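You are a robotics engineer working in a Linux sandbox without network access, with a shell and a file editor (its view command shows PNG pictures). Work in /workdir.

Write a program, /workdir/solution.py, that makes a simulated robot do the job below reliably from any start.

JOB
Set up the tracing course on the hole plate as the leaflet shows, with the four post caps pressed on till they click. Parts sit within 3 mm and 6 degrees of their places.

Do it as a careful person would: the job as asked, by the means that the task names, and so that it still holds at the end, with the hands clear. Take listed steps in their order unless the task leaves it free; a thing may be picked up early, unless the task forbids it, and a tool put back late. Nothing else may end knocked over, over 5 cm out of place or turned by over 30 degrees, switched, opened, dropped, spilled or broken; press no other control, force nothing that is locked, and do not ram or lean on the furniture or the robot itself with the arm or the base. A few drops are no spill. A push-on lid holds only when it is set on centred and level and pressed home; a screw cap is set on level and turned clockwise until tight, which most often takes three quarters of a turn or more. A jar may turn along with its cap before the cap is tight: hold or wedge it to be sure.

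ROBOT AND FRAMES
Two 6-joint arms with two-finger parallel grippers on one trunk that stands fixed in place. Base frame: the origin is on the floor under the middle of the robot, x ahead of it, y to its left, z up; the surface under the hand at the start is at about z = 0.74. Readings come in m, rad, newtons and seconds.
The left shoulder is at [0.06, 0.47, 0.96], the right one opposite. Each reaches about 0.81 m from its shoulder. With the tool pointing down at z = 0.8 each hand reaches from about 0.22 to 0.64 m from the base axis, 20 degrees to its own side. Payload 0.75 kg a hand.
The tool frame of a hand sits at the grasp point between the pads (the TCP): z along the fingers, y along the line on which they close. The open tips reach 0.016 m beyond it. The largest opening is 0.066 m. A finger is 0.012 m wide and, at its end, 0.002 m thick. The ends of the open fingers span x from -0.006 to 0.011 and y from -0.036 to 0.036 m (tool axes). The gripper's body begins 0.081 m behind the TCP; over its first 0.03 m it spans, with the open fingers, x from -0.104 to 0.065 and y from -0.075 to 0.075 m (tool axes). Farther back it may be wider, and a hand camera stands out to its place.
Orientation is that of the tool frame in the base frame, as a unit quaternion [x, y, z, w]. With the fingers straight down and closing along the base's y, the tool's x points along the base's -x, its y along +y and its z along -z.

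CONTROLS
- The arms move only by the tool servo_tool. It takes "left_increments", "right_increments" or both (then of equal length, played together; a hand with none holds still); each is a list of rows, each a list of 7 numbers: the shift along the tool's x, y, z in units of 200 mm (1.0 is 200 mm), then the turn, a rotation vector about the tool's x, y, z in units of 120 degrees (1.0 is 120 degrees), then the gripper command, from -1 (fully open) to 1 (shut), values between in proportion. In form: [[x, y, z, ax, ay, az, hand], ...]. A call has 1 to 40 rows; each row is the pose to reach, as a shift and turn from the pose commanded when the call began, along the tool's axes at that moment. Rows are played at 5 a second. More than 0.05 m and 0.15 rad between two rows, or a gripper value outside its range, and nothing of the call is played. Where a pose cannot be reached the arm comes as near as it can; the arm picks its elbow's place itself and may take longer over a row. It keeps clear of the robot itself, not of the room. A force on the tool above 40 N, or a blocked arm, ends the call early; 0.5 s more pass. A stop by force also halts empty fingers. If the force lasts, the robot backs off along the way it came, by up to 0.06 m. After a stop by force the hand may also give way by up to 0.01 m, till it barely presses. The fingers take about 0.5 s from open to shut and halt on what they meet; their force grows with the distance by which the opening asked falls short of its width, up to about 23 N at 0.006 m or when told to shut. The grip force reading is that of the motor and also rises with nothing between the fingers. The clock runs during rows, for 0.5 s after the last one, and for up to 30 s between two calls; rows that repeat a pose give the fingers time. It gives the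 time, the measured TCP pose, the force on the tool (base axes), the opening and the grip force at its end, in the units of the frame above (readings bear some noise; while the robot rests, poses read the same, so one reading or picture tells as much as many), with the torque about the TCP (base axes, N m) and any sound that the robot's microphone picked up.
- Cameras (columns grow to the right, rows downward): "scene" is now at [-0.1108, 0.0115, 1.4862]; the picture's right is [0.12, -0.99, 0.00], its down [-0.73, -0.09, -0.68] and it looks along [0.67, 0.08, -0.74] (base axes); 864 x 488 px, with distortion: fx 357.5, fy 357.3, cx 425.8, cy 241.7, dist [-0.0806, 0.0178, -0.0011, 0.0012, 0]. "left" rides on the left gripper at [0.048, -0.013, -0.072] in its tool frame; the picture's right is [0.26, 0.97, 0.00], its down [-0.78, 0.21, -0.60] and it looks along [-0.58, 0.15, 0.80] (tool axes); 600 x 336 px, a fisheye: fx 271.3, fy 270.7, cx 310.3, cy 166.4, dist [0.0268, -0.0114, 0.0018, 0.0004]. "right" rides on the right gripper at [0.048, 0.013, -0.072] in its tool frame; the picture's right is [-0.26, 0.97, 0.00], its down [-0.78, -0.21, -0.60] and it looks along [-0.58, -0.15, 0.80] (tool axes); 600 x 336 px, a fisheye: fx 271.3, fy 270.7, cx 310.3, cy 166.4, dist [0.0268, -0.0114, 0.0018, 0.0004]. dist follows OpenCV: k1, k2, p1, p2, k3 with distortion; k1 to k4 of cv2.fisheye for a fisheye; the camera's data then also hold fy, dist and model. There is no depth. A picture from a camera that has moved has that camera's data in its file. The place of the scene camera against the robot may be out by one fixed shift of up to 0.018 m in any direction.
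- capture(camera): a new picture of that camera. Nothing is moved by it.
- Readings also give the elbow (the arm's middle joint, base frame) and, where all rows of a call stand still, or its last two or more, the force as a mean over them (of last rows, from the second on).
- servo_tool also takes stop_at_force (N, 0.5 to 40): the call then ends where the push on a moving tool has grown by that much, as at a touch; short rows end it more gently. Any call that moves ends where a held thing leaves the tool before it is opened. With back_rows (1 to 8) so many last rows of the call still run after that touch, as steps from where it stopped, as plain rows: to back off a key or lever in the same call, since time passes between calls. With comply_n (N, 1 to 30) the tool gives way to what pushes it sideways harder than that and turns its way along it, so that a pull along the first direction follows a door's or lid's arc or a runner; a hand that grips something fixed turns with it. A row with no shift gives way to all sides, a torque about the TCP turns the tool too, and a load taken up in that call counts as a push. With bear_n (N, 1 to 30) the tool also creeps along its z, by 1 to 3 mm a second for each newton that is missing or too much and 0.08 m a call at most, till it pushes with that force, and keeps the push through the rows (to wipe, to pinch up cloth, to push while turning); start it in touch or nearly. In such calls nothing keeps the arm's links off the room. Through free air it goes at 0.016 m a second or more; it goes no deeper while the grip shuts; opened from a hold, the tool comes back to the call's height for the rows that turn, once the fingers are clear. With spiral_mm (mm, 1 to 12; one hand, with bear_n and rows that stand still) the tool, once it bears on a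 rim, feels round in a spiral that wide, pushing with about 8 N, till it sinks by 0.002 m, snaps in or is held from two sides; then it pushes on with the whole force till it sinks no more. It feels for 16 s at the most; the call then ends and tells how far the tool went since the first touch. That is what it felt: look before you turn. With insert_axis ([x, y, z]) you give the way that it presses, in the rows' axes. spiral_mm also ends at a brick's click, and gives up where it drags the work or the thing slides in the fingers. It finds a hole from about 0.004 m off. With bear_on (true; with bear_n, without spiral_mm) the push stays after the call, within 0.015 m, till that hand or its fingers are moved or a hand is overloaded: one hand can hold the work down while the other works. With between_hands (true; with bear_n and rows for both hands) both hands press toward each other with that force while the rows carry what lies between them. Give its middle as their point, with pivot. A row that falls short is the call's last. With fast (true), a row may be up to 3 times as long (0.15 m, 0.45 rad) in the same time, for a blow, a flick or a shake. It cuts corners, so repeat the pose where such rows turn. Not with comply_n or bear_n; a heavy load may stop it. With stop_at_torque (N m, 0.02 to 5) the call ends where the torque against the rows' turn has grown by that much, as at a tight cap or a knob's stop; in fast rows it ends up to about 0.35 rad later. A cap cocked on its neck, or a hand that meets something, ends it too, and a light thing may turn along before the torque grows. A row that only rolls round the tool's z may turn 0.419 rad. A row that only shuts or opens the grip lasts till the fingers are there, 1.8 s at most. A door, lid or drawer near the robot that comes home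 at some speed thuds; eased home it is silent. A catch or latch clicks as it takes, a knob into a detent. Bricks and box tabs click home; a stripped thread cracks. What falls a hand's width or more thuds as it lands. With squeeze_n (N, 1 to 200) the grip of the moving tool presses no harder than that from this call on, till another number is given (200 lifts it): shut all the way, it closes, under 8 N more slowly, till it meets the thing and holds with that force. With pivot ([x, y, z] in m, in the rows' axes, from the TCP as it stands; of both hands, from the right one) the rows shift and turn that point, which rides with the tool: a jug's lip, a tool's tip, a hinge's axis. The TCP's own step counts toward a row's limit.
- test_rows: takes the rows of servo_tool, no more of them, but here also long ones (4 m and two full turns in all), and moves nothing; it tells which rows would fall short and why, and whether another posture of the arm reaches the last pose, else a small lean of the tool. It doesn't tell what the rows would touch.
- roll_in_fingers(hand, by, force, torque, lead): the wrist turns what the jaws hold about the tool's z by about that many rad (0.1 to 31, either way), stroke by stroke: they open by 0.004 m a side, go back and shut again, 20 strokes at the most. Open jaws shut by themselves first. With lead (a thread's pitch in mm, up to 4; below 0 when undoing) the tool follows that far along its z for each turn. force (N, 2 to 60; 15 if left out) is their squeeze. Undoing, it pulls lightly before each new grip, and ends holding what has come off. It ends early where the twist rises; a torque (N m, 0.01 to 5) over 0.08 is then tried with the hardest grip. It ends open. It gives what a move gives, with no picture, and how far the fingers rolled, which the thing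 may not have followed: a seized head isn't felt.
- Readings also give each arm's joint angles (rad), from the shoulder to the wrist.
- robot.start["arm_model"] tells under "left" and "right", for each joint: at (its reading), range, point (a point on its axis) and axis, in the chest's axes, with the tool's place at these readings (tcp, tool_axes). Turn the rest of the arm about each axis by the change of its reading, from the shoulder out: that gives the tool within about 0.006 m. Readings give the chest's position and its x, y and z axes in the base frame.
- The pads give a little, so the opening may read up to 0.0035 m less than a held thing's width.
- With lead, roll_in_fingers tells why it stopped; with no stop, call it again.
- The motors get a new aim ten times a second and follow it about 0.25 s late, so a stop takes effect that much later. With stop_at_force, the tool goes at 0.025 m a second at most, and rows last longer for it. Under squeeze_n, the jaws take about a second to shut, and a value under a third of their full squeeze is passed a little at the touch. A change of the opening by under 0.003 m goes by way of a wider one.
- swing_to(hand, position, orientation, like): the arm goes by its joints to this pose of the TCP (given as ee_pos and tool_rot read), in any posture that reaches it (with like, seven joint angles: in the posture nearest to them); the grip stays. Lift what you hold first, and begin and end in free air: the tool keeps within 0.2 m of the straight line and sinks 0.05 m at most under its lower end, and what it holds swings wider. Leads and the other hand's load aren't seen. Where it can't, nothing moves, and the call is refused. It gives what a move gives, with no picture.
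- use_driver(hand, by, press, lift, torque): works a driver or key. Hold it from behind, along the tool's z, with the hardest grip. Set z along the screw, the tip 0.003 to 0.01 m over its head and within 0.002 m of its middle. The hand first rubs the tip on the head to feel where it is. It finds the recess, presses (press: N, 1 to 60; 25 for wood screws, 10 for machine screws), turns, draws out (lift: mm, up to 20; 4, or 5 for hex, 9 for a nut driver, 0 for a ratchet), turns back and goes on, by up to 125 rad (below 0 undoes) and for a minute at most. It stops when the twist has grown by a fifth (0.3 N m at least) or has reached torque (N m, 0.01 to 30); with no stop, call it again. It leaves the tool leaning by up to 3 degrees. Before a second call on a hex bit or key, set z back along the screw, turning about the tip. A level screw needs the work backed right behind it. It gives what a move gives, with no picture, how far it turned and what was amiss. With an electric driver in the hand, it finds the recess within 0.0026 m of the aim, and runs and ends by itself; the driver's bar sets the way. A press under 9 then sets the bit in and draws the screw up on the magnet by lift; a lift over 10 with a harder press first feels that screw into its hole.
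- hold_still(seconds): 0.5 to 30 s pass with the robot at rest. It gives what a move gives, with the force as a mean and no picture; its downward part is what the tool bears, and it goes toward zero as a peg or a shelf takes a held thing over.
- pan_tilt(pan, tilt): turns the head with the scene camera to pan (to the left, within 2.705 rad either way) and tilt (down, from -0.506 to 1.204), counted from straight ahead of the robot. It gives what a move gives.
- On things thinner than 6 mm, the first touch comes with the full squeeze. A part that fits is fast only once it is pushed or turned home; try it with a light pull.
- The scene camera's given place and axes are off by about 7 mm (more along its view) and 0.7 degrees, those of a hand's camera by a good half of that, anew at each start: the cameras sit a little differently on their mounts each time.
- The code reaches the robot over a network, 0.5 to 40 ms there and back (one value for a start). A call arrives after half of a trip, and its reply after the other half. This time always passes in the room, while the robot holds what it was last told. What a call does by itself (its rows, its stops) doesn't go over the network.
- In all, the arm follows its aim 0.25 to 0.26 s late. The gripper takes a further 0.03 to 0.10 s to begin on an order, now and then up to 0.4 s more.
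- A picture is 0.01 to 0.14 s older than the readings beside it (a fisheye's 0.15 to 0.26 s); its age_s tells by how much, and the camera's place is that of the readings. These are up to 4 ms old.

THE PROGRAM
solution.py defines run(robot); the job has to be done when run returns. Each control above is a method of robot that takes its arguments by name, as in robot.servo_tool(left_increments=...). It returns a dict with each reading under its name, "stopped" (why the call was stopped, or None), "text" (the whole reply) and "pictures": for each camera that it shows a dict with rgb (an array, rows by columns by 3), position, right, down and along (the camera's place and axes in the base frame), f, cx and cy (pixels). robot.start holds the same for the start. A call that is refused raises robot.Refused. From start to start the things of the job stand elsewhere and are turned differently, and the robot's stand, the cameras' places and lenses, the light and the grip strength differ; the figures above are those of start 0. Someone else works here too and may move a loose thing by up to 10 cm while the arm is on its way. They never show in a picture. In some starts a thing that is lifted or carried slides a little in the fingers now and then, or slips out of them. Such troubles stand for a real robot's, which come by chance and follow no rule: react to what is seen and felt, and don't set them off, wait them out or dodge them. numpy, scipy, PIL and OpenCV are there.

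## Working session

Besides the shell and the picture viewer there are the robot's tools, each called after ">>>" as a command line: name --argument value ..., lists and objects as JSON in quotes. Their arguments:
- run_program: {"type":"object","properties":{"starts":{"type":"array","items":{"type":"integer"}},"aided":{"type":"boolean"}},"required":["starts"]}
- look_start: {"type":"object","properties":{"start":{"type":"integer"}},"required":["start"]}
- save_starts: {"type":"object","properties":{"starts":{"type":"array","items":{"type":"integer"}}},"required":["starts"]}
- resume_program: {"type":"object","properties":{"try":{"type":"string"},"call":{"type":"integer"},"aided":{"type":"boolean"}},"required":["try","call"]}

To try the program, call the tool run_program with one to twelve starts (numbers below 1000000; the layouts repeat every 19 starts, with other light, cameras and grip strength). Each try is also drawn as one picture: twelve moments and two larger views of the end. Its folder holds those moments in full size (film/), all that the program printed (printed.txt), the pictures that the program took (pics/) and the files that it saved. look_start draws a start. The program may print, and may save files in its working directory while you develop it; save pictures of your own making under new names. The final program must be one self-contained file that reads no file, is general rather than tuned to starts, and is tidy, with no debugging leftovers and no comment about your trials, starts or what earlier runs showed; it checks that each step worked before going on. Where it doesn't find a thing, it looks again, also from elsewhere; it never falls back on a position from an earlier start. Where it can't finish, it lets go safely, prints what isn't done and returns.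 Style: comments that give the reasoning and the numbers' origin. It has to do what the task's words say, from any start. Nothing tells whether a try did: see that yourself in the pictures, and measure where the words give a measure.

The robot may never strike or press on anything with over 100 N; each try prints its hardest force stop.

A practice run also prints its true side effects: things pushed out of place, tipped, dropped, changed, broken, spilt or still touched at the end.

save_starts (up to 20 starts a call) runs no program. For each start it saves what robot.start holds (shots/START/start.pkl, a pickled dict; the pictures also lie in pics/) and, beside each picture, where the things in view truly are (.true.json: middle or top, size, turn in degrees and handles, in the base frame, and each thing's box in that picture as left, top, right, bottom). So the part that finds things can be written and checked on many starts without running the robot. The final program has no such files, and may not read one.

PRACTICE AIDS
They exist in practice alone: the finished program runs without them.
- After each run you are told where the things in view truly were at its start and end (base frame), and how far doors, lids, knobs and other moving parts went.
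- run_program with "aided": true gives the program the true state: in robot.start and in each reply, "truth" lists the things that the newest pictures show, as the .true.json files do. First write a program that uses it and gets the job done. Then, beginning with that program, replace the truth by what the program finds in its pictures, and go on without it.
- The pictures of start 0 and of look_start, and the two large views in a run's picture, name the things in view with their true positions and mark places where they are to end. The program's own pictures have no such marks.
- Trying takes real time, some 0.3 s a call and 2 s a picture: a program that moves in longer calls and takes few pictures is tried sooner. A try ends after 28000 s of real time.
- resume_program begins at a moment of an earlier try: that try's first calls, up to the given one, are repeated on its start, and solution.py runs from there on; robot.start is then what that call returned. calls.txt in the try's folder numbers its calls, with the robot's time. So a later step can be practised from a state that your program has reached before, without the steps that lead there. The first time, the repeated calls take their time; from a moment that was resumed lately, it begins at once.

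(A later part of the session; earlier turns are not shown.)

```bash
cd /workdir/dev; cat src/40_arm.py src/45_calib.py src/52_parts.py
```

```text
# ---------------------------------------------------------------- one arm

OPEN = 0.066
COMPLIANCE = np.array([0.36, 0.27, 0.1, 0.5, 0.5, 0.5]) * DEG       # of each joint, per N m


class Mishap(Exception):
    """Something is not as it was believed to be; the bench has to be looked over again."""


def gravity_load(side, q):
    """Torque of the arm's own weight on each joint (N m), for links of about 0.8 kg."""
    elbow, wrist, axes, tool = joint_frames(side, q)
    base = shoulder(side)
    weights = np.array([0.7 * elbow + 0.3 * base, 0.55 * wrist + 0.45 * elbow, (wrist + tool.p) / 2])
    force = -9.81 * np.outer([0.8, 0.75, 0.85], UP)
    return np.array([axes[j] @ np.cross(weights[first:] - pivot, force[first:]).sum(axis=0) for j, (first, pivot)
                     in enumerate([(0, base), (0, base), (1, elbow), (2, wrist), (2, wrist), (2, wrist)])])


class Calibration:
    """What lies between an arm's motor readings and the true place of its tool and camera."""

    # Joint zeros (the tool is 2 to 6 degrees from its reading), the camera's shift and turn on
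    # its mount (4 mm, 0.4 degrees), and the give of shoulder, elbow and wrist per N m of load.
    SPREAD = np.r_[np.array([1.5, 1.0, 1.0, 3, 3, 3]) * DEG, [4 * MM] * 3, [0.4 * DEG] * 3,
                   np.array([0.05, 0.15, 0.3]) * DEG]

    def __init__(self, side, x=None):
        self.side = side
        self.x = np.zeros(len(self.SPREAD)) if x is None else x
        s = SIDES[side]
        axes = np.array([[-0.26 * s, 0.97, 0], [-0.78, -0.21 * s, -0.6], [-0.58, -0.15 * s, 0.8]]).T
        self.mount = Pose([0.048, 0.013 * s, -0.072], Rotation.from_matrix(axes).as_matrix()).nudged(self.x[6:12])

    def bend(self, load):
        """True minus read joint angles."""
        give = self.x[[12, 12, 13, 14, 14, 14]]
        return self.x[:6] + give * (load - [0, 8.0, 3.5, 0, 0, 0])

    def tool(self, q, load=None):
        return forward(self.side, q + self.bend(gravity_load(self.side, q) if load is None else load))

    def motors(self, pose):
        """The readings at which the tool truly has this pose, or None."""
        q = inverse(self.side, pose)
        return None if q is None else q - self.bend(gravity_load(self.side, q))


class Arm:
    """One arm, moved in true poses. It keeps track of the pose last commanded, to which rows refer."""

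    def __init__(self, robot, side):
        self.robot, self.side = robot, side
        self.cal = Calibration(side)
        self.opening = OPEN                 # the opening last asked for
        self.way = np.zeros(6)              # the direction in which each joint was last driven
        self.stray = np.zeros(6)            # what each joint is expected to lag beyond the usual
        self.yaw_slack = 2 * DEG            # how well fine steps have to keep the tool's heading
        self.load = np.zeros((0, 3))        # points on what the hand holds, in the tool's frame
        self.parked = False
        self.clicked = False                # a click was heard since this was last cleared
        self.white = None
        self.take(robot.start)
        self.commanded = self.read_pose()

    def read_pose(self):
        return Pose(self.reply[self.side + '_ee_pos'],
                    Rotation.from_quat(self.reply[self.side + '_tool_rot']).as_matrix())

    def take(self, reply):
        """Notes a reply. Joint angles come in steps of 1 mrad, so the finer TCP reading refines them."""
        self.reply = reply
        self.clicked |= bool(re.search('heard:.*(snap|click)', reply['text']))
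        q = np.delete(reply[self.side + '_joint angles'], 2)
        read, model = self.read_pose(), forward(self.side, q)
        weight = 1 / np.repeat([0.12 * MM, 0.0008], 3)
        system = np.vstack([jacobian(self.side, q) * weight[:, None], np.eye(6) / 0.0005])
        gap = np.r_[read.p - model.p, vec_of(read.R @ model.R.T)] * weight
        self.q = q + np.linalg.lstsq(system, np.r_[gap, np.zeros(6)], rcond=None)[0]

    @property
    def tool(self):
        return self.cal.tool(self.q)

    @property
    def gap(self):
        return self.reply[self.side + '_opening']

    def lag(self, q, way):
        """Reading minus command of joints that are driven in the direction way (0: left at rest).

        The joints sag and have friction, both growing with their load. The figures were measured
        by stepping each joint to and fro; a nearly straight elbow shows less friction.
        """
        load = gravity_load(self.side, q)
        sag = np.array([0, 0.15 * load[1], 0.17 * load[2], 0.28 * load[3], 0.03 + 0.3 * load[4], 0])
        bent = np.clip((q[2] - 0.5) / 0.8, 0.2, 1)
        friction = np.array([0.25, 0.095 * load[1], 0.12 * load[2] * bent, 0.1, 0.1, 0.35])
        return (sag - way * friction) * DEG

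    def extra_lag(self):
        return self.q - inverse(self.side, self.commanded) - self.lag(self.q, self.way)

    def drive(self, poses, opening=None):
        """Plays commanded poses as rows. A stop, a lost load or a row that falls short raises Mishap."""
        self.opening = self.opening if opening is None else opening
        grip = float(np.clip(1 - 2 * self.opening / OPEN, -1, 1))
        for first in range(0, len(poses), 40):
            steps = [self.commanded.inv() * pose for pose in poses[first:first + 40]]
            rows = [[*map(float, step.p / 0.2), *map(float, vec_of(step.R) / (120 * DEG)), grip] for step in steps]
            self.take(self.robot.servo_tool(**{self.side + '_increments': rows}))
            self.commanded = poses[first:first + 40][-1]
            if self.reply['stopped']:
                self.commanded = self.read_pose()
                raise Mishap(f"the {self.side} arm was stopped: {self.reply['stopped']}")
            if 'out of reach' in self.reply['text']:
                self.commanded = forward(self.side, self.q - self.lag(self.q, self.way))
                raise Mishap(f'the {self.side} arm fell short')

    def command(self, joints, opening=None):
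        """Commands these joint angles one after the other, in rows within the robot's limits."""
        poses, last = [], self.commanded
        for q in joints:
            pose = forward(self.side, np.clip(q, JOINT_LOW + 0.002, JOINT_HIGH - 0.002))
            step = last.inv() * pose
            count = int(max(np.linalg.norm(step.p) / 0.048, np.linalg.norm(vec_of(step.R)) / 0.145)) + 1
            poses += [last.towards(pose, (k + 1) / count) for k in range(count)]
            last = pose
        self.drive(poses, opening)

    def follow(self, joints, opening=None):
        """Drives through these motor angles, each command led by the lag its joint will have."""
        commands, at = [], self.q
        for q in joints:
            self.way = np.where(np.abs(q - at) > 0.04 * DEG, np.sign(q - at), 0)
            at = np.where(self.way != 0, q, at)
            commands.append(q - self.lag(q, self.way))
        self.command(commands, opening)

    def motors(self, pose):
        q = self.cal.motors(within_reach(self.side, pose))
        if q is None:
            raise Mishap(f'a pose is beyond the {self.side} arm')
        return q

    def line(self, goal, step=0.03):
        """Moves the tool straight to a true pose; it arrives within a few millimetres."""
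        start = self.tool
        count = int(max(np.linalg.norm(goal.p - start.p) / step,
                        np.linalg.norm(vec_of(start.R.T @ goal.R)) / 0.1)) + 1
        self.follow([self.motors(start.towards(goal, (k + 1) / count)) for k in range(count)])

    def miss(self, goal, point):
        """The shift of a point of the tool, and the turn, that are still wanting to a goal (base axes)."""
        tool = self.tool
        return np.r_[goal.to_world(point) - tool.to_world(point), vec_of(goal.R @ tool.R.T)]

    def bearing(self):
        """The force (N) with which a tool that is being let down bears, by how the shoulder is held back."""
        return (self.extra_lag() - self.stray)[1] / (COMPLIANCE[1] * jacobian(self.side, self.q)[2, 1])

    def nudge(self, goal, point, drop, force=0.0):
        """One fine step: a point of the tool goes down by drop and sideways to its place at the goal.

        Waist and elbow stick and slip by millimetres, so they are left to rest on their friction.
        The shoulder gives the height and only ever goes down, so its friction stays the same. The
        wrist has almost none and does the steering, at a third of a degree of tilt per millimetre.
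        force is what the tool bears already; the wrist gives way under it.
        """
        care = np.array([0.2 * MM, 0.2 * MM, 0.5 * MM, 1.5 * DEG, 1.5 * DEG, self.yaw_slack])
        slopes = jacobian(self.side, self.q + self.cal.x[:6], self.tool.to_world(point))
        miss = self.miss(goal, point)
        step = np.zeros(6)
        miss[2] = -drop
        if drop > 0:
            step[1] = max(np.linalg.lstsq(slopes[:, [1, 3, 4, 5]] / care[:, None], miss / care, rcond=None)[0][0], 0)
        rest = [0, 1, 3, 4, 5]
        left = miss - slopes[:, 1] * step[1] * (force < 2)
        step[3:] = np.linalg.lstsq(slopes[rest, 3:] / care[rest, None], left[rest] / care[rest], rcond=None)[0]
        was = self.lag(self.q, self.way)
        self.way = np.where(np.abs(step) > 0.04 * DEG, np.sign(step), 0)
        self.way[1] = 1 if drop > 0 else 0.3
        lag = self.lag(self.q, self.way)
        command = inverse(self.side, self.commanded) + step - (lag - was)
        command[3:] = (self.q + step - lag - self.stray - COMPLIANCE * slopes[2] * force)[3:]
        self.command([command])

    def settle(self, goal, point, slack):
        """Brings a point of the tool, in free air, to within slack of its place at the goal, from above.

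        Every call lands about a millimetre off, and 0.6 of that error recurs in the next one.
        """
        for _ in range(3):
            miss = self.miss(goal, point)
            if np.hypot(*miss[:2]) > 3 * MM or not -12 * MM < miss[2] < 2 * slack or np.linalg.norm(miss[3:]) > 2.5 * DEG:
                if miss[2] > -11 * MM:
                    self.line(goal.shifted(13 * MM * UP), 0.01)
                self.line(goal.shifted(6 * MM * UP), 0.01)
            for _ in range(6):
                self.stray = 0.6 * self.extra_lag()
                miss = self.miss(goal, point)
                if miss[2] > 2 * slack:
                    break
                low_enough = miss[2] > -1.2 * slack
                if low_enough and np.hypot(*miss[:2]) < slack and abs(miss[5]) < 1.3 * self.yaw_slack:
                    return
                self.nudge(goal, point, 0 if low_enough else max(-miss[2] - 1 * MM, 0.8 * MM))

    def lower(self, goal, point, force, step):
        """Lets the tool down in steps till it is at the goal, a click is heard or it stands with this force."""
        bearing = 0.0
        for _ in range(30):
            left = -self.miss(goal, point)[2]
            if left < 0.5 * MM or self.clicked:
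                break
            self.nudge(goal, point, step if bearing > 2 else min(left, step), max(bearing, 0))
            self.stray[3:] *= 0.6
            bearing = self.bearing()
            if bearing > force and left + self.miss(goal, point)[2] < 1.2 * MM or bearing > force + 6:
                break

    def relax(self):
        """Takes the strain off all joints, so that the hand does not jump when the fingers open."""
        self.way[:] = 0
        self.command([self.q - self.lag(self.q, self.way) - self.stray * [0, 1, 0, 1, 1, 0]])

    def lowest(self, tool):
        return tool.to_world(np.r_[hand_skin(self.gap), self.load])[:, 2].min()

    def raised(self, tool, height):
        """The pose, lifted till hand and load are above that height."""
        return tool.shifted(max(0.0, height - self.lowest(tool)) * UP)

    def backed_off(self, tool, height):
        """The pose, drawn back along the fingers till hand and load are above that height."""
        return tool.shifted(max(0.0, height - self.lowest(tool)) * tool.R[:, 2] / tool.R[2, 2])

    def travel(self, goal, height, opening=None):
        """Rises to that height and goes by the joints to the goal, or as near above it as that allows."""
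        self.parked = False
        if self.lowest(self.tool) < height - 8 * MM:
            self.line(self.raised(self.tool, height), 0.02)
        start, end = self.q, self.motors(self.raised(goal, height))
        count = int(np.max(np.abs(end - start) / [0.06, 0.06, 0.08, 0.12, 0.12, 0.12])) + 1
        joints = [start + (end - start) * (k + 1) / count for k in range(count)]
        for q in joints:
            while self.lowest(forward(self.side, q + self.cal.x[:6])) < height - 5 * MM:
                q[1] -= 0.005
        self.follow(joints, opening)

    def swing(self, goal):
        """A move by the robot's own planner; it also pins the commanded pose down anew."""
        q = self.motors(goal)
        self.way = np.sign(q - self.q)
        q = q - self.lag(q, self.way)
        pose = forward(self.side, q)
        self.take(self.robot.swing_to(hand=self.side, position=pose.p.tolist(), like=np.insert(q, 2, 0).tolist(),
                                      orientation=Rotation.from_matrix(pose.R).as_quat().tolist()))
        self.commanded = self.read_pose() if self.reply['stopped'] else pose

    def park(self, height):
        """Out of the other arm's way and of the head camera's view."""
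        if not self.parked:
            home = Pose([0.33, -0.48 * SIDES[self.side], 1.03], tool_axes(0, 0))
            if self.tool.p[2] < 0.95:
                self.travel(home.shifted(-0.02 * UP), height)
            self.swing(home)
            self.parked = True

    def set_opening(self, opening):
        self.drive([self.commanded], opening)

    def look(self):
        """A picture from the hand, fingers masked out. It is up to 0.26 s old, so the arm rests first."""
        self.take(self.robot.hold_still(seconds=0.5))
        picture = self.robot.capture(camera=self.side)['pictures'][self.side]
        if self.white is None:
            self.white = white_of(picture)
        view = View(picture, self.tool * self.cal.mount, self.white)
        view.free[cv2.dilate(paint(view, fingers(self.gap), self.tool), disc(4)) > 0] = 0
        return view
# ---------------------------------------------------------------- calibration on the plate

def calibrate(arms, plate, sightings):
    """Fits both arms' calibrations and the plate's place to all holes seen; returns the plate.

    A sighting is (side, motor angles, camera pose in the plate's frame). Play in the gears leaves about
    0.1 degrees per joint unexplained, so each picture counts as one camera pose that good.
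    """
    size = len(Calibration.SPREAD)
    sides = list(arms)
    loads = [gravity_load(side, q) for side, q, _ in sightings]
    error = np.repeat([0.45 * MM, 0.12 * DEG], 3)

    def unpack(x):
        cals = {side: Calibration(side, x[k * size:(k + 1) * size] * Calibration.SPREAD)
                for k, side in enumerate(sides)}
        return cals, plate.nudged(np.r_[x[-3:-1] * 0.05, 0, 0, 0, x[-1] * 0.1])

    def residuals(x):
        cals, moved = unpack(x)
        parts = [x]
        for (side, q, camera), load in zip(sightings, loads):
            model, seen = cals[side].tool(q, load) * cals[side].mount, moved * camera
            parts.append(np.r_[model.p - seen.p, cv2.Rodrigues(model.R @ seen.R.T)[0].ravel()] / error)
        return np.concatenate(parts)

    start = np.r_[np.concatenate([arms[side].cal.x / Calibration.SPREAD for side in sides]), 0, 0, 0]
    cals, plate = unpack(least_squares(residuals, start, loss='soft_l1', f_scale=2.5, max_nfev=15).x)
    for side in sides:
        arms[side].cal = cals[side]
    return plate




# ---------------------------------------------------------------- the parts and the leaflet
# Sizes are in mm and were measured on close-up pictures. A part's frame has its origin in the
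# middle of its underside, z up and, for a contour, x along the bar.

class Kind:
    """One sort of part. It has its colour up to the height tinted, most of it about the height middle.

    holds lists where the pads may take it, as (x, height, width there, dislike).
    """

    def __init__(self, name, family, pieces, colour, tinted, middle, width, holds):
        self.name, self.family, self.colour, self.holds = name, family, colour, holds
        self.tinted, self.middle, self.width = tinted * MM, middle * MM, width * MM
        self.shape = Shape(pieces)
        self.skin = self.shape.skin(4 * MM)
        self.height = self.skin[:, 2].max()
        self.pegged = family in ('pin', 'post')
        # In a hole the peg does not show.
        self.seated_shape = Shape(pieces[1:]) if self.pegged else self.shape


def heights(width, *best_first):
    return [(0, height, width, 0.12 * rank) for rank, height in enumerate(best_first)]


def pin(name, colour, tinted, middle, *head):
    body = [(9.3, 14), (9.9, 14.6), (9.9, 27.4), (9.3, 28)]
    return Kind(name, 'pin', lathe(PEG_PROFILE, body, *head), colour, tinted, middle, 20, heights(20, 23, 25.5, 21, 27.5))


def contour(name, colour, half_wire):
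    """A bar with a hole near each end and a 5 mm wire, symmetric about the middle, on two collars."""
    path = np.array(half_wire + [(-x, z) for x, z in half_wire[-2::-1]])
    knots = [lathe(ball_profile(2.5, z, 4), count=8)[0] + [x * MM, 0, 0] for x, z in path]
    marks = [lathe(profile, count=16)[0] + [side * x * MM, 0, 0] for side in (-1, 1)
             for x, profile in ((60, [(4.5, 8), (4.5, 8.05)]), (35.5, [(4.3, 8), (4.3, 10)]))]
    wire = [np.concatenate(pair) for pair in zip(knots, knots[1:])]
    # The deeper the fingers reach past the bar and the nearer its middle, the safer it hangs.
    holds = [(x, height, 22, dislike + (x / 25) ** 2) for x in (0, -10, 10, -20, 20)
             for height, dislike in ((1.5, 0), (4, 0.3), (7.5, 1))]
    holds.append((0, half_wire[-1][1] - 1, 5, 0.8))         # by the middle of its wire, where the bar is hemmed in
    return Kind(name, 'contour', [slab(142, 22, 0, 8, 7)] + marks + wire, colour, 8.02, 4, 22, holds)


PEG = 14 * MM               # length of the 8 mm peg under each pin and post
PEG_PROFILE = [(3, 0), (4, 1), (4, 14)]
START_CONE = pin('start cone', 'green', 58, 27, [(9, 28), (0.6, 58)])
FINISH_CONE = pin('finish cone', 'red', 58, 27, [(9, 28), (0.6, 58)])
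BALL = pin('gauge ball', 'black', 28.1, 19, [(3, 28), (3, 47)], ball_profile(10, 56))
TEACH = pin('teach point', 'brass', 70, 26, [(3.9, 28), (3.9, 53), (0.3, 70)])
POST = Kind('post', 'post', lathe(PEG_PROFILE, [(8.4, 14), (9, 14.6), (9, 43.4), (8.4, 44)],
                                  [(4, 44), (4, 69.5), (3.2, 71.3), (2, 72)]), 'polished steel', 72, 32, 18,
            heights(18, 33, 38, 27))
ZIGZAG = contour('zigzag contour', 'black', [(35.5, 10), (35.5, 52), (32, 58), (15, 32), (0, 62)])
WAVE = contour('wave contour', 'blue', [(35.5, 10), (35, 32), (30, 52), (22, 59.5), (13, 50), (0, 33)])
ARCH = contour('arch contour', 'red', [(35.5, 10), (35.5, 35), (32, 50), (24, 61), (13, 67.5), (0, 69.5)])
RING = Kind('ring', 'ring', lathe([(9.9, 0), (9.9, 8)], [(4.5, 8), (4.5, 8.05)]), 'steel', 8.02, 4, 20, heights(20, 7.8))
CAP = Kind('cap', 'cap', lathe([(8.9, 0), (8.9, 14), (6.5, 18)]), 'orange', 18, 9, 18, heights(18, 10, 12, 14))

HOLE_SPAN = 60 * MM         # from a contour's middle to each of its holes
STEM_TOP = 58 * MM          # of a post above the plate; its shoulder is at 30 mm


class Step:
    """One part's place: its holes and the height of its underside above the plate."""

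    def __init__(self, kind, holes, height):
        self.kind, self.holes, self.height = kind, holes.split(), height * MM
        self.name = f"{kind.name} at {'-'.join(self.holes)}"


# The leaflet in its order. Like parts that follow each other are in one of its pictures.
COURSE = [Step(START_CONE, 'A2', -14), Step(FINISH_CONE, 'F3', -14), Step(BALL, 'D3', -14), Step(TEACH, 'C2', -14),
          *[Step(POST, hole, -14) for hole in ('B1', 'E1', 'B4', 'E4')],
          Step(ZIGZAG, 'B4 E4', 30), Step(WAVE, 'B1 E1', 30), Step(ARCH, 'B1 B4', 38),
          *[Step(RING, hole, 38) for hole in ('E1', 'E4')],
          *[Step(CAP, hole, 47) for hole in ('B1', 'E1', 'B4', 'E4')]]

PLATE_SIZE = np.array([0.25, 0.18])
BOARD_SIZE = np.array([0.25, 0.21])
BOARD = Shape([slab(*BOARD_SIZE / MM, -22, 0, 5)])


class Part:
    def __init__(self, kind, pose):
        self.kind, self.pose = kind, pose
        self.step = None            # the step of the leaflet that it has been put in place for

    @property
    def middle(self):
        return self.pose.to_world(self.kind.middle * UP)


def is_upright(pose):
    return pose.R[2, 2] > 0.9


def shape_at(kind, pose):
    """What shows of a part at this pose."""
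    in_hole = abs(pose.p[2] - (DECK_Z - PEG)) < 4 * MM and is_upright(pose)
    return kind.seated_shape if in_hole else kind.shape
```

```bash
cd /workdir/dev; cat src/55_fit.py src/60_bench.py src/65_plan.py
```

```text
# ---------------------------------------------------------------- fitting a shape to pictures

def edge_strength(view, pixels, normals):
    """Relative change of colour per pixel across a line with these normals."""
    change = sample(view.slope_x, pixels) * normals[..., :1] + sample(view.slope_y, pixels) * normals[..., 1:]
    return np.sqrt(np.sum(change ** 2, axis=-1))


def find_edges(view, pixels, normals, reach):
    """For each point of an outline: how far out along its normal the edge lies, and a weight."""
    steps = np.linspace(-reach, reach, int(8 * reach) + 1)
    strength = edge_strength(view, pixels[:, None] + steps[:, None] * normals[:, None], normals[:, None])
    is_peak = (strength[:, 1:-1] >= strength[:, :-2]) & (strength[:, 1:-1] > strength[:, 2:])
    merit = is_peak * np.sqrt(strength[:, 1:-1]) * np.exp(-(steps[1:-1] / reach) ** 2)
    best, rows = merit.argmax(axis=1) + 1, np.arange(len(pixels))
    before, peak, after = (strength[rows, best + k] for k in (-1, 0, 1))
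    finer = np.clip(0.5 * (after - before) / np.maximum(2 * peak - before - after, 1e-9), -0.5, 0.5)
    weight = (merit.max(axis=1) > 0) * peak ** 2 / (peak ** 2 + 0.03 ** 2)
    return steps[best] + finer * (steps[1] - steps[0]), weight


def fit_shape(views, shape, start, spread, reaches=(4, 3, 2, 1.5)):
    """Moves a shape onto its edges in the views; returns its pose and the share of its outline found.

    spread gives the uncertainty of start: three shifts and three turns along the part's own axes.
    """
    x, found = np.zeros(6), 0.0

    def place(values):
        return start * Pose().nudged(values * spread)

    for reach in reaches:
        slopes, gaps, weights = [], [], []
        for view in views:
            points, pixels, normals = outline(view, shape, place(x))
            seen = view.shows(pixels)
            points, pixels, normals = points[seen], pixels[seen], normals[seen]
            gap, weight = find_edges(view, pixels, normals, reach)
            moved = [view.project(place(x + 0.01 * e).to_world(points)) - pixels for e in np.eye(6)]
            slopes.append(np.sum(np.array(moved) * normals, axis=2).T / 0.01)
            gaps.append(gap)
            weights.append(weight)
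        slope, gap, weight = map(np.concatenate, (slopes, gaps, weights))
        if len(gap) < 6:
            return start, 0.0
        step = np.zeros(6)
        for width in (reach, reach / 2, reach / 4, reach / 4):
            trust = weight / (1 + ((gap - slope @ step) / width) ** 2) ** 2 / 0.8 ** 2
            step = np.linalg.solve((slope.T * trust) @ slope + np.eye(6), (slope.T * trust) @ gap - x)
        x = x + step
        found = np.mean(weight * (np.abs(gap - slope @ step) < 0.8))
    return place(x), found


def likeness(view, kind, pose, shifts):
    """How well (0 to 1) a part fits a picture at each of these shifts, and the share of it that is in view.

    Most of the score is for edges that run along its outline; edges that cross it count against it,
    so clutter scores nothing. The rest is for its colour inside and not outside.
    """
    size = view.focal[0] * kind.width / np.linalg.norm(pose.p - view.pose.p)
    points, _, normals = outline(view, shape_at(kind, pose), pose, max(2.0, size / 6))
    pixels = view.project(pose.to_world(points)[None] + shifts[:, None])
    seen = view.shows(pixels)
    across, along = (edge_strength(view, pixels, way[None]) ** 2 for way in (normals, normals[:, ::-1] * [1, -1]))
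    sharp = (across - along) / (across + along + 0.012 ** 2)        # 0.012: about the pictures' grain
    edges = np.sum(seen * sharp, axis=1) / (seen.sum(axis=1) + 3)
    tinted = seen & (points[:, 2] <= kind.tinted)
    inside, outside = (sample(view.colour(kind.colour), pixels + normals * step * max(1.5, size / 12)) for step in (-1, 1))
    # Steel looks like the table and the plate, so in front of those only its edges speak for it.
    colour = inside * (1 - (1 - np.maximum(sharp, 0) if 'steel' in kind.colour else 0.8) * outside)
    colour = np.sum(tinted * colour, axis=1) / (tinted.sum(axis=1) + 3)
    return 0.65 * edges + 0.35 * colour, seen.mean(axis=1)


# ---------------------------------------------------------------- the bench and the room on it

# What stands 8 mm proud of the boards, in a board's frame (x away from the robot): the blocks
# under the contours and the pegs for the rings on one, the pegs for the caps on the other.
CONTOUR_RACK = np.array([(x + along, y + across, 8) for x in (-21, 34, 89) for y in (-42, 42)
                         for along in range(-16, 17, 4) for across in (-4, 4)]
                        + [(-88 + a, y + b, 8) for y in (-35, 35) for a in (-2, 2) for b in (-2, 2)]) * MM
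CAP_RACK = np.array([(-80 + a, y + b, 8) for y in (-75, -25, 25, 75) for a in (-2, 2) for b in (-2, 2)]) * MM


def on_deck(decks, points, margin=0.0):
    """Whether points lie over the plate or a board; a deck is (pose, size)."""
    over = np.zeros(np.shape(points)[:-1], bool)
    for pose, size in decks:
        over |= np.all(np.abs(pose.to_local(points)[..., :2]) < size / 2 + margin, axis=-1)
    return over


class Bench:
    """Where everything is, as far as we know."""

    def __init__(self, plate):
        self.plate, self.boards = plate, []
        self.front = np.inf             # x of the table's front edge
        self.back = np.inf              # x of the foot of the leaflet, at the least
        self.racks = np.zeros((0, 3))
        self.parts = []

    @property
    def decks(self):
        return [(self.plate, PLATE_SIZE)] + [(board, BOARD_SIZE) for board in self.boards]

    def complete(self):
        """Adds what follows from the parts' places: which rack is on which board, and the free depth."""
        caps = np.array([part.pose.p for part in self.parts if part.kind in (POST, CAP)]).reshape(-1, 3)
        self.racks = self.racks[:0]
        for board in self.boards:
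            has_caps = on_deck([(board, BOARD_SIZE)], caps).any()
            self.racks = np.r_[self.racks, board.to_world(CAP_RACK if has_caps else CONTOUR_RACK)]
        depths = [pose.p[0] + np.abs(pose.R[0, :2]) @ size / 2 for pose, size in self.decks]
        self.back = max(depths + [part.middle[0] + 0.02 for part in self.parts])

    def place(self, step):
        """The pose that a step of the leaflet asks for."""
        holes = np.array([HOLES[name] for name in step.holes])
        return self.plate * Pose(holes.mean(axis=0) + step.height * UP, rot_z(heading(holes[-1] - holes[0])))

    def on_plate(self, pose):
        return bool(on_deck(self.decks[:1], pose.p)) and pose.p[2] > DECK_Z - PEG - 4 * MM

    def move_plate(self, plate):
        """The plate was seen elsewhere; what stands on it has gone along."""
        plate = Pose([*plate.p[:2], DECK_Z], rot_z(heading(plate.R[:, 0])))
        change = plate * self.plate.inv()
        for part in self.parts:
            if self.on_plate(part.pose):
                part.pose = change * part.pose
        self.plate = plate

    def socket(self, kind, pose):
        """How deep a part at this pose stands in a hole or on a board's peg."""
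        if not is_upright(pose) or not on_deck(self.decks, pose.p):
            return 0.0
        if kind.pegged:
            return PEG * (pose.p[2] < DECK_Z - PEG / 2)
        if self.on_plate(pose):
            return max(DECK_Z + STEM_TOP - pose.p[2], 0) * (pose.p[2] > DECK_Z + 0.025)
        on_peg = np.linalg.norm(self.racks[:, :2] - pose.p[:2], axis=1).min(initial=1) < 6 * MM
        return 8 * MM * (on_peg and kind.family != 'contour')

    def at_rest(self, part):
        """A part's pose without the millimetre or two by which a fit may have it sunk or floating."""
        sunk = self.socket(part.kind, part.pose) * part.kind.pegged
        gap = self.ground(part.middle) - sunk - part.pose.to_world(part.kind.skin)[:, 2].min()
        return part.pose.shifted(gap * (abs(gap) < 3 * MM) * UP)

    def assembly(self, frame):
        """The parts put in place within 0.14 m of a frame, as one shape in that frame; None if there are none."""
        pieces = [(frame.inv() * part.pose).to_world(piece) for part in self.parts
                  if part.step and np.linalg.norm(part.pose.p - frame.p) < 0.14 for piece in part.kind.seated_shape.pieces]
        return Shape(pieces) if pieces else None

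    def points(self, without=None):
        """Points all over everything that stands on the table and the decks."""
        return np.concatenate([self.racks, self.plate.to_world(NAME_BAR)]
                              + [part.pose.to_world(part.kind.skin) for part in self.parts if part is not without])

    def safe_height(self):
        """Above this nothing is in the way; a contour on its board, the tallest loose thing, ends at 0.842."""
        return max(0.842, self.points()[:, 2].max()) + 0.018

    def ground(self, points, margin=0.0):
        return np.where(on_deck(self.decks, points, margin), DECK_Z, TABLE_Z)


FINGER_SHAPE, BODY_SHAPE = Shape(FINGER), Shape(HAND_BODY)
FINGER_SKIN, BODY_SKIN = FINGER_SHAPE.skin(6 * MM), BODY_SHAPE.skin(15 * MM)


def hand_skin(gap):
    return np.concatenate([BODY_SKIN] + [(FINGER_SKIN + [0, gap / 2, 0]) * [1, sign, 1] for sign in (-1, 1)])


def tightness(bench, points, tool, gap):
    """How near the hand comes to the points or the ground: 0 with room to spare, inf if it may touch.

    The fingers are placed by sight to about a millimetre, and the body's outline is known to
    about 3 mm; the cost is 1 at twice that. Only the fingertips may skim the ground.
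    """
    local = tool.to_local(points)
    local = local[(np.abs(local[:, 1]) < 0.1) & (np.abs(local[:, 0] + 0.025) < 0.11) & (local[:, 2] < 0.03)]
    folded = np.c_[local[:, 0], np.abs(local[:, 1]) - gap / 2, local[:, 2]]
    hand = tool.to_world(hand_skin(gap))
    above = hand[:, 2] - bench.ground(hand, 3 * MM)
    body = hand[:len(BODY_SKIN)]
    finger_room = FINGER_SHAPE.distance(folded[np.abs(folded[:, 0]) < 0.045]).min(initial=1) / MM
    body_room = min(BODY_SHAPE.distance(local[local[:, 2] < -0.05]).min(initial=1), above[:len(body)].min(),
                    np.min(bench.back + 0.6 * (body[:, 2] - TABLE_Z) - body[:, 0])) / (3 * MM)  # the leaflet leans back
    if finger_room < 0.7 or body_room < 0.5 or above.min() < 0.6 * MM:
        return np.inf
    return np.exp(0.9 * (2 - finger_room)) + np.exp(1.2 * (2 - body_room))


# ---------------------------------------------------------------- planning grips and ways

LEG_COST = 2.0          # of one pick and place, on the scale of the costs below


def strain(cal, tool):
    """How awkward a pose is for an arm; inf where it cannot be held and moved about with care.

    A nearly straight elbow or wrist turns small steps of the tool into big ones of the joints.
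    """
    q = inverse(cal.side, tool)
    if q is None or past_trunk(tool) > 0:
        return np.inf
    q = q - cal.x[:6]
    if not (-0.3 < q[1] < 1.213 and q[2] > 0.52 and abs(q[3]) < 1.9 and 0.25 < q[4] < 2.1 and abs(q[5]) < 2.9):
        return np.inf
    return 0.15 * q[3] ** 2 + 0.08 * q[5] ** 2 + 25 * max(0.8 - q[2], 0) ** 2 + np.exp((q[1] - 1.2) / 0.02)


class Grip:
    """One way to hold a part: the pads' middle at its point pad, where it has this width.

    The jaws close along the part's y, and the hand is tilted about that line.
    """

    def __init__(self, cost, pad, width, tilt):
        self.cost, self.pad, self.width, self.tilt = cost, pad, width, tilt
        axes = tool_axes(0, tilt)
        self.pose = Pose(pad - axes @ PAD, axes)        # of the tool in the part's frame

    def resembles(self, other):
        return abs(self.tilt - other.tilt) < 12 * DEG and np.linalg.norm(self.pad - other.pad) < 12 * MM


def grips_of(kind):
    """Some tilt shows the camera a part's lower end; much tilt reaches farther or stands up a lying part."""
    tilts = np.arange(-40, 51, 5) if kind.family == 'contour' else np.r_[np.arange(-130, 131, 10), np.arange(-55, 56, 10), 47.5, 52.5]
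    liked = 20 if kind.pegged else 10
    return [Grip(min(((tilt - liked) / 40) ** 2, 1.7) + dislike, np.array([x, 0, height]) * MM, width * MM, tilt * DEG)
            for tilt in tilts for x, height, width, dislike in kind.holds]


class Station:
    """A pose at which a part may be picked up or put down, and how each arm can hold it there."""

    def __init__(self, planner, pose, risk=0.0):
        self.planner, self.pose, self.risk = planner, pose, risk
        self.tried = {}
        kind = planner.kind
        self.points = np.r_[planner.points, pose.to_world(kind.skin)]
        self.points = self.points[np.linalg.norm(self.points - pose.p, axis=1) < 0.26]
        if kind.family == 'contour':
            self.spins = [0, np.pi]
        elif abs(pose.R[2, 2]) > 0.9:
            self.spins = np.arange(0, 360, 10) * DEG
        else:       # lying: the jaws close level
            self.spins = heading(pose.R[2]) + np.array([0, np.pi])

    def hold(self, side, number):
        """The cheapest way for an arm to use this grip here: (cost, spun pose of the part, opening)."""
        if (side, number) not in self.tried:
            planner, best = self.planner, (np.inf, None, None)
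            grip, width = planner.grips[number].pose, planner.grips[number].width
            spun = [self.pose * Pose(R=rot_z(spin)) for spin in self.spins]
            costs = [strain(planner.cals[side], pose * grip) if (pose.R @ grip.R)[2, 2] < -0.6 else np.inf for pose in spun]
            for k in np.argsort(costs):
                if costs[k] >= best[0] - 0.15:
                    break
                for wider, dislike in ((14 * MM, 0), (9 * MM, 0.3)):
                    opening = width + wider
                    cost = costs[k] + dislike + self.crowding(side, spun[k] * grip, opening)
                    if cost < best[0]:
                        best = (cost, spun[k], opening)
                    if cost < costs[k] + 0.4:
                        break
            self.tried[side, number] = best
        return self.tried[side, number]

    def crowding(self, side, tool, opening):
        """Cost of coming straight down to the tool's pose; inf if the hand would touch anything."""
        worst = 0.0
        for rise in (0, 0.015, 0.035, 0.06):
            if worst < np.inf:
                worst = max(worst, tightness(self.planner.bench, self.points, within_reach(side, tool.shifted(rise * UP)), opening))
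        return worst


class Leg:
    """One pick and place. source and target are the part's poses, spun so that the grip fits both."""

    def __init__(self, cost, side=None, grip=None, source=None, target=None, openings=None):
        self.cost, self.side, self.grip = cost, side, grip
        self.source, self.target, self.openings = source, target, openings


class Planner:
    """Finds how a part gets to a pose: in one go, or put down on the way for another arm or grip."""

    def __init__(self, bench, cals, part, failed=()):
        self.bench, self.cals, self.part, self.kind = bench, cals, part, part.kind
        self.failed = failed        # legs that went wrong with this kind of part
        self.points = bench.points(without=part)
        self.grips = sorted(grips_of(part.kind), key=lambda grip: grip.cost)

    def leg(self, source, target, limit=np.inf):
        best = Leg(np.inf)
        for number, grip in enumerate(self.grips):
            if grip.cost + LEG_COST + target.risk >= min(best.cost - 0.1, limit):
                break
            for side in self.cals:
                cost = grip.cost + LEG_COST + target.risk
                cost += 0.7 * sum(leg.side == side and leg.grip.resembles(grip) for leg in self.failed)
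                first, second = (target, source) if (side, number) in target.tried else (source, target)
                if cost + first.hold(side, number)[0] < best.cost:
                    second.hold(side, number)
                    pick, put = source.hold(side, number), target.hold(side, number)
                    if cost + pick[0] + put[0] < best.cost:
                        best = Leg(cost + pick[0] + put[0], side, grip, pick[1], put[1], (pick[2], put[2]))
        return best

    def room_at(self, pose):
        """Level distance between the part at this pose and the nearest other thing."""
        skin = pose.to_world(self.kind.skin)[:, :2]
        return cKDTree(skin).query(self.points[:, :2])[0].min()

    def stops(self):
        """Free places to put the part down on the way, each with the risk of doing so."""
        bench, kind = self.bench, self.kind
        if kind.pegged:
            taken = {name for step in COURSE for name in step.holes}
            spots = [Pose(hole - PEG * UP) for name, hole in HOLES.items() if name not in taken]
        elif kind.family == 'contour':
            spots = []
        else:       # between the holes
            spots = [Pose(spot) for spot in level_grid((-0.08, 0.1), (-0.04, 0.06), 0, 0.04).reshape(-1, 3)]
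        stops = [(bench.plate * spot, 0.0) for spot in spots]
        table = level_grid((bench.front + 0.035, 0.5), (-0.24, 0.241), TABLE_Z, 0.02).reshape(-1, 3)
        if kind.family == 'contour':
            poses = [Pose(spot, rot_z(yaw * DEG)) for spot in table for yaw in (90, 70, 110, 50, 130, 25, 155, 0)]
        else:
            poses = [] if kind.pegged else [Pose(spot) for spot in table]
            if not is_upright(self.part.pose):      # laid down again the other way round
                poses += [pose for spot in table for pose in resting_poses(kind, spot, TABLE_Z, True)[:24:3]]
        spread = []
        for pose in sorted(poses, key=lambda pose: abs(pose.p[1] - bench.plate.p[1] / 2) + abs(pose.p[0] - 0.33)):
            skin = pose.to_world(kind.skin[::5])
            if (skin[:, 0].min() > bench.front + 0.015 and not on_deck(bench.decks, skin, 0.014).any()
                    and all(np.linalg.norm(pose.p - other.p) > 0.05 or np.trace(pose.R.T @ other.R) < 2.95 for other in spread)):
                spread.append(pose)
        stops += [(pose, 0.3 if is_upright(pose) else 1.5) for pose in spread[:40]]
        rooms = [self.room_at(pose) for pose, _ in stops]
        return [Station(self, pose, risk + np.exp(-room / 0.012)) for (pose, risk), room in zip(stops, rooms) if room > 0.01]

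    def route(self, goal, most=3):
        """The cheapest legs to the goal, or None."""
        source, target = Station(self, self.bench.at_rest(self.part)), Station(self, goal)
        best = [self.leg(source, target)]

        def total(legs):
            return sum(leg.cost for leg in legs)

        if most > 1 and total(best) > 2 * LEG_COST + 0.5:
            stops = self.stops()
            firsts = [self.leg(source, stop, total(best) - LEG_COST) for stop in stops]
            for stop, first in sorted(zip(stops, firsts), key=lambda entry: entry[1].cost):
                if first.cost + LEG_COST < total(best):
                    best = min(best, [first, self.leg(stop, target, total(best) - first.cost)], key=total)
            if most > 2 and total(best) == np.inf:
                lasts = [self.leg(stop, target) for stop in stops]
                pairs = sorted(((first.cost + last.cost + other.risk, k, n) for k, first in enumerate(firsts)
                                for n, (last, other) in enumerate(zip(lasts, stops)) if k != n), key=lambda pair: pair[0])
                for least, k, n in pairs:
                    if least + LEG_COST + 1 >= total(best):
                        break
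                    best = min(best, [firsts[k], self.leg(stops[k], stops[n]), lasts[n]], key=total)
        return best if total(best) < np.inf else None
```

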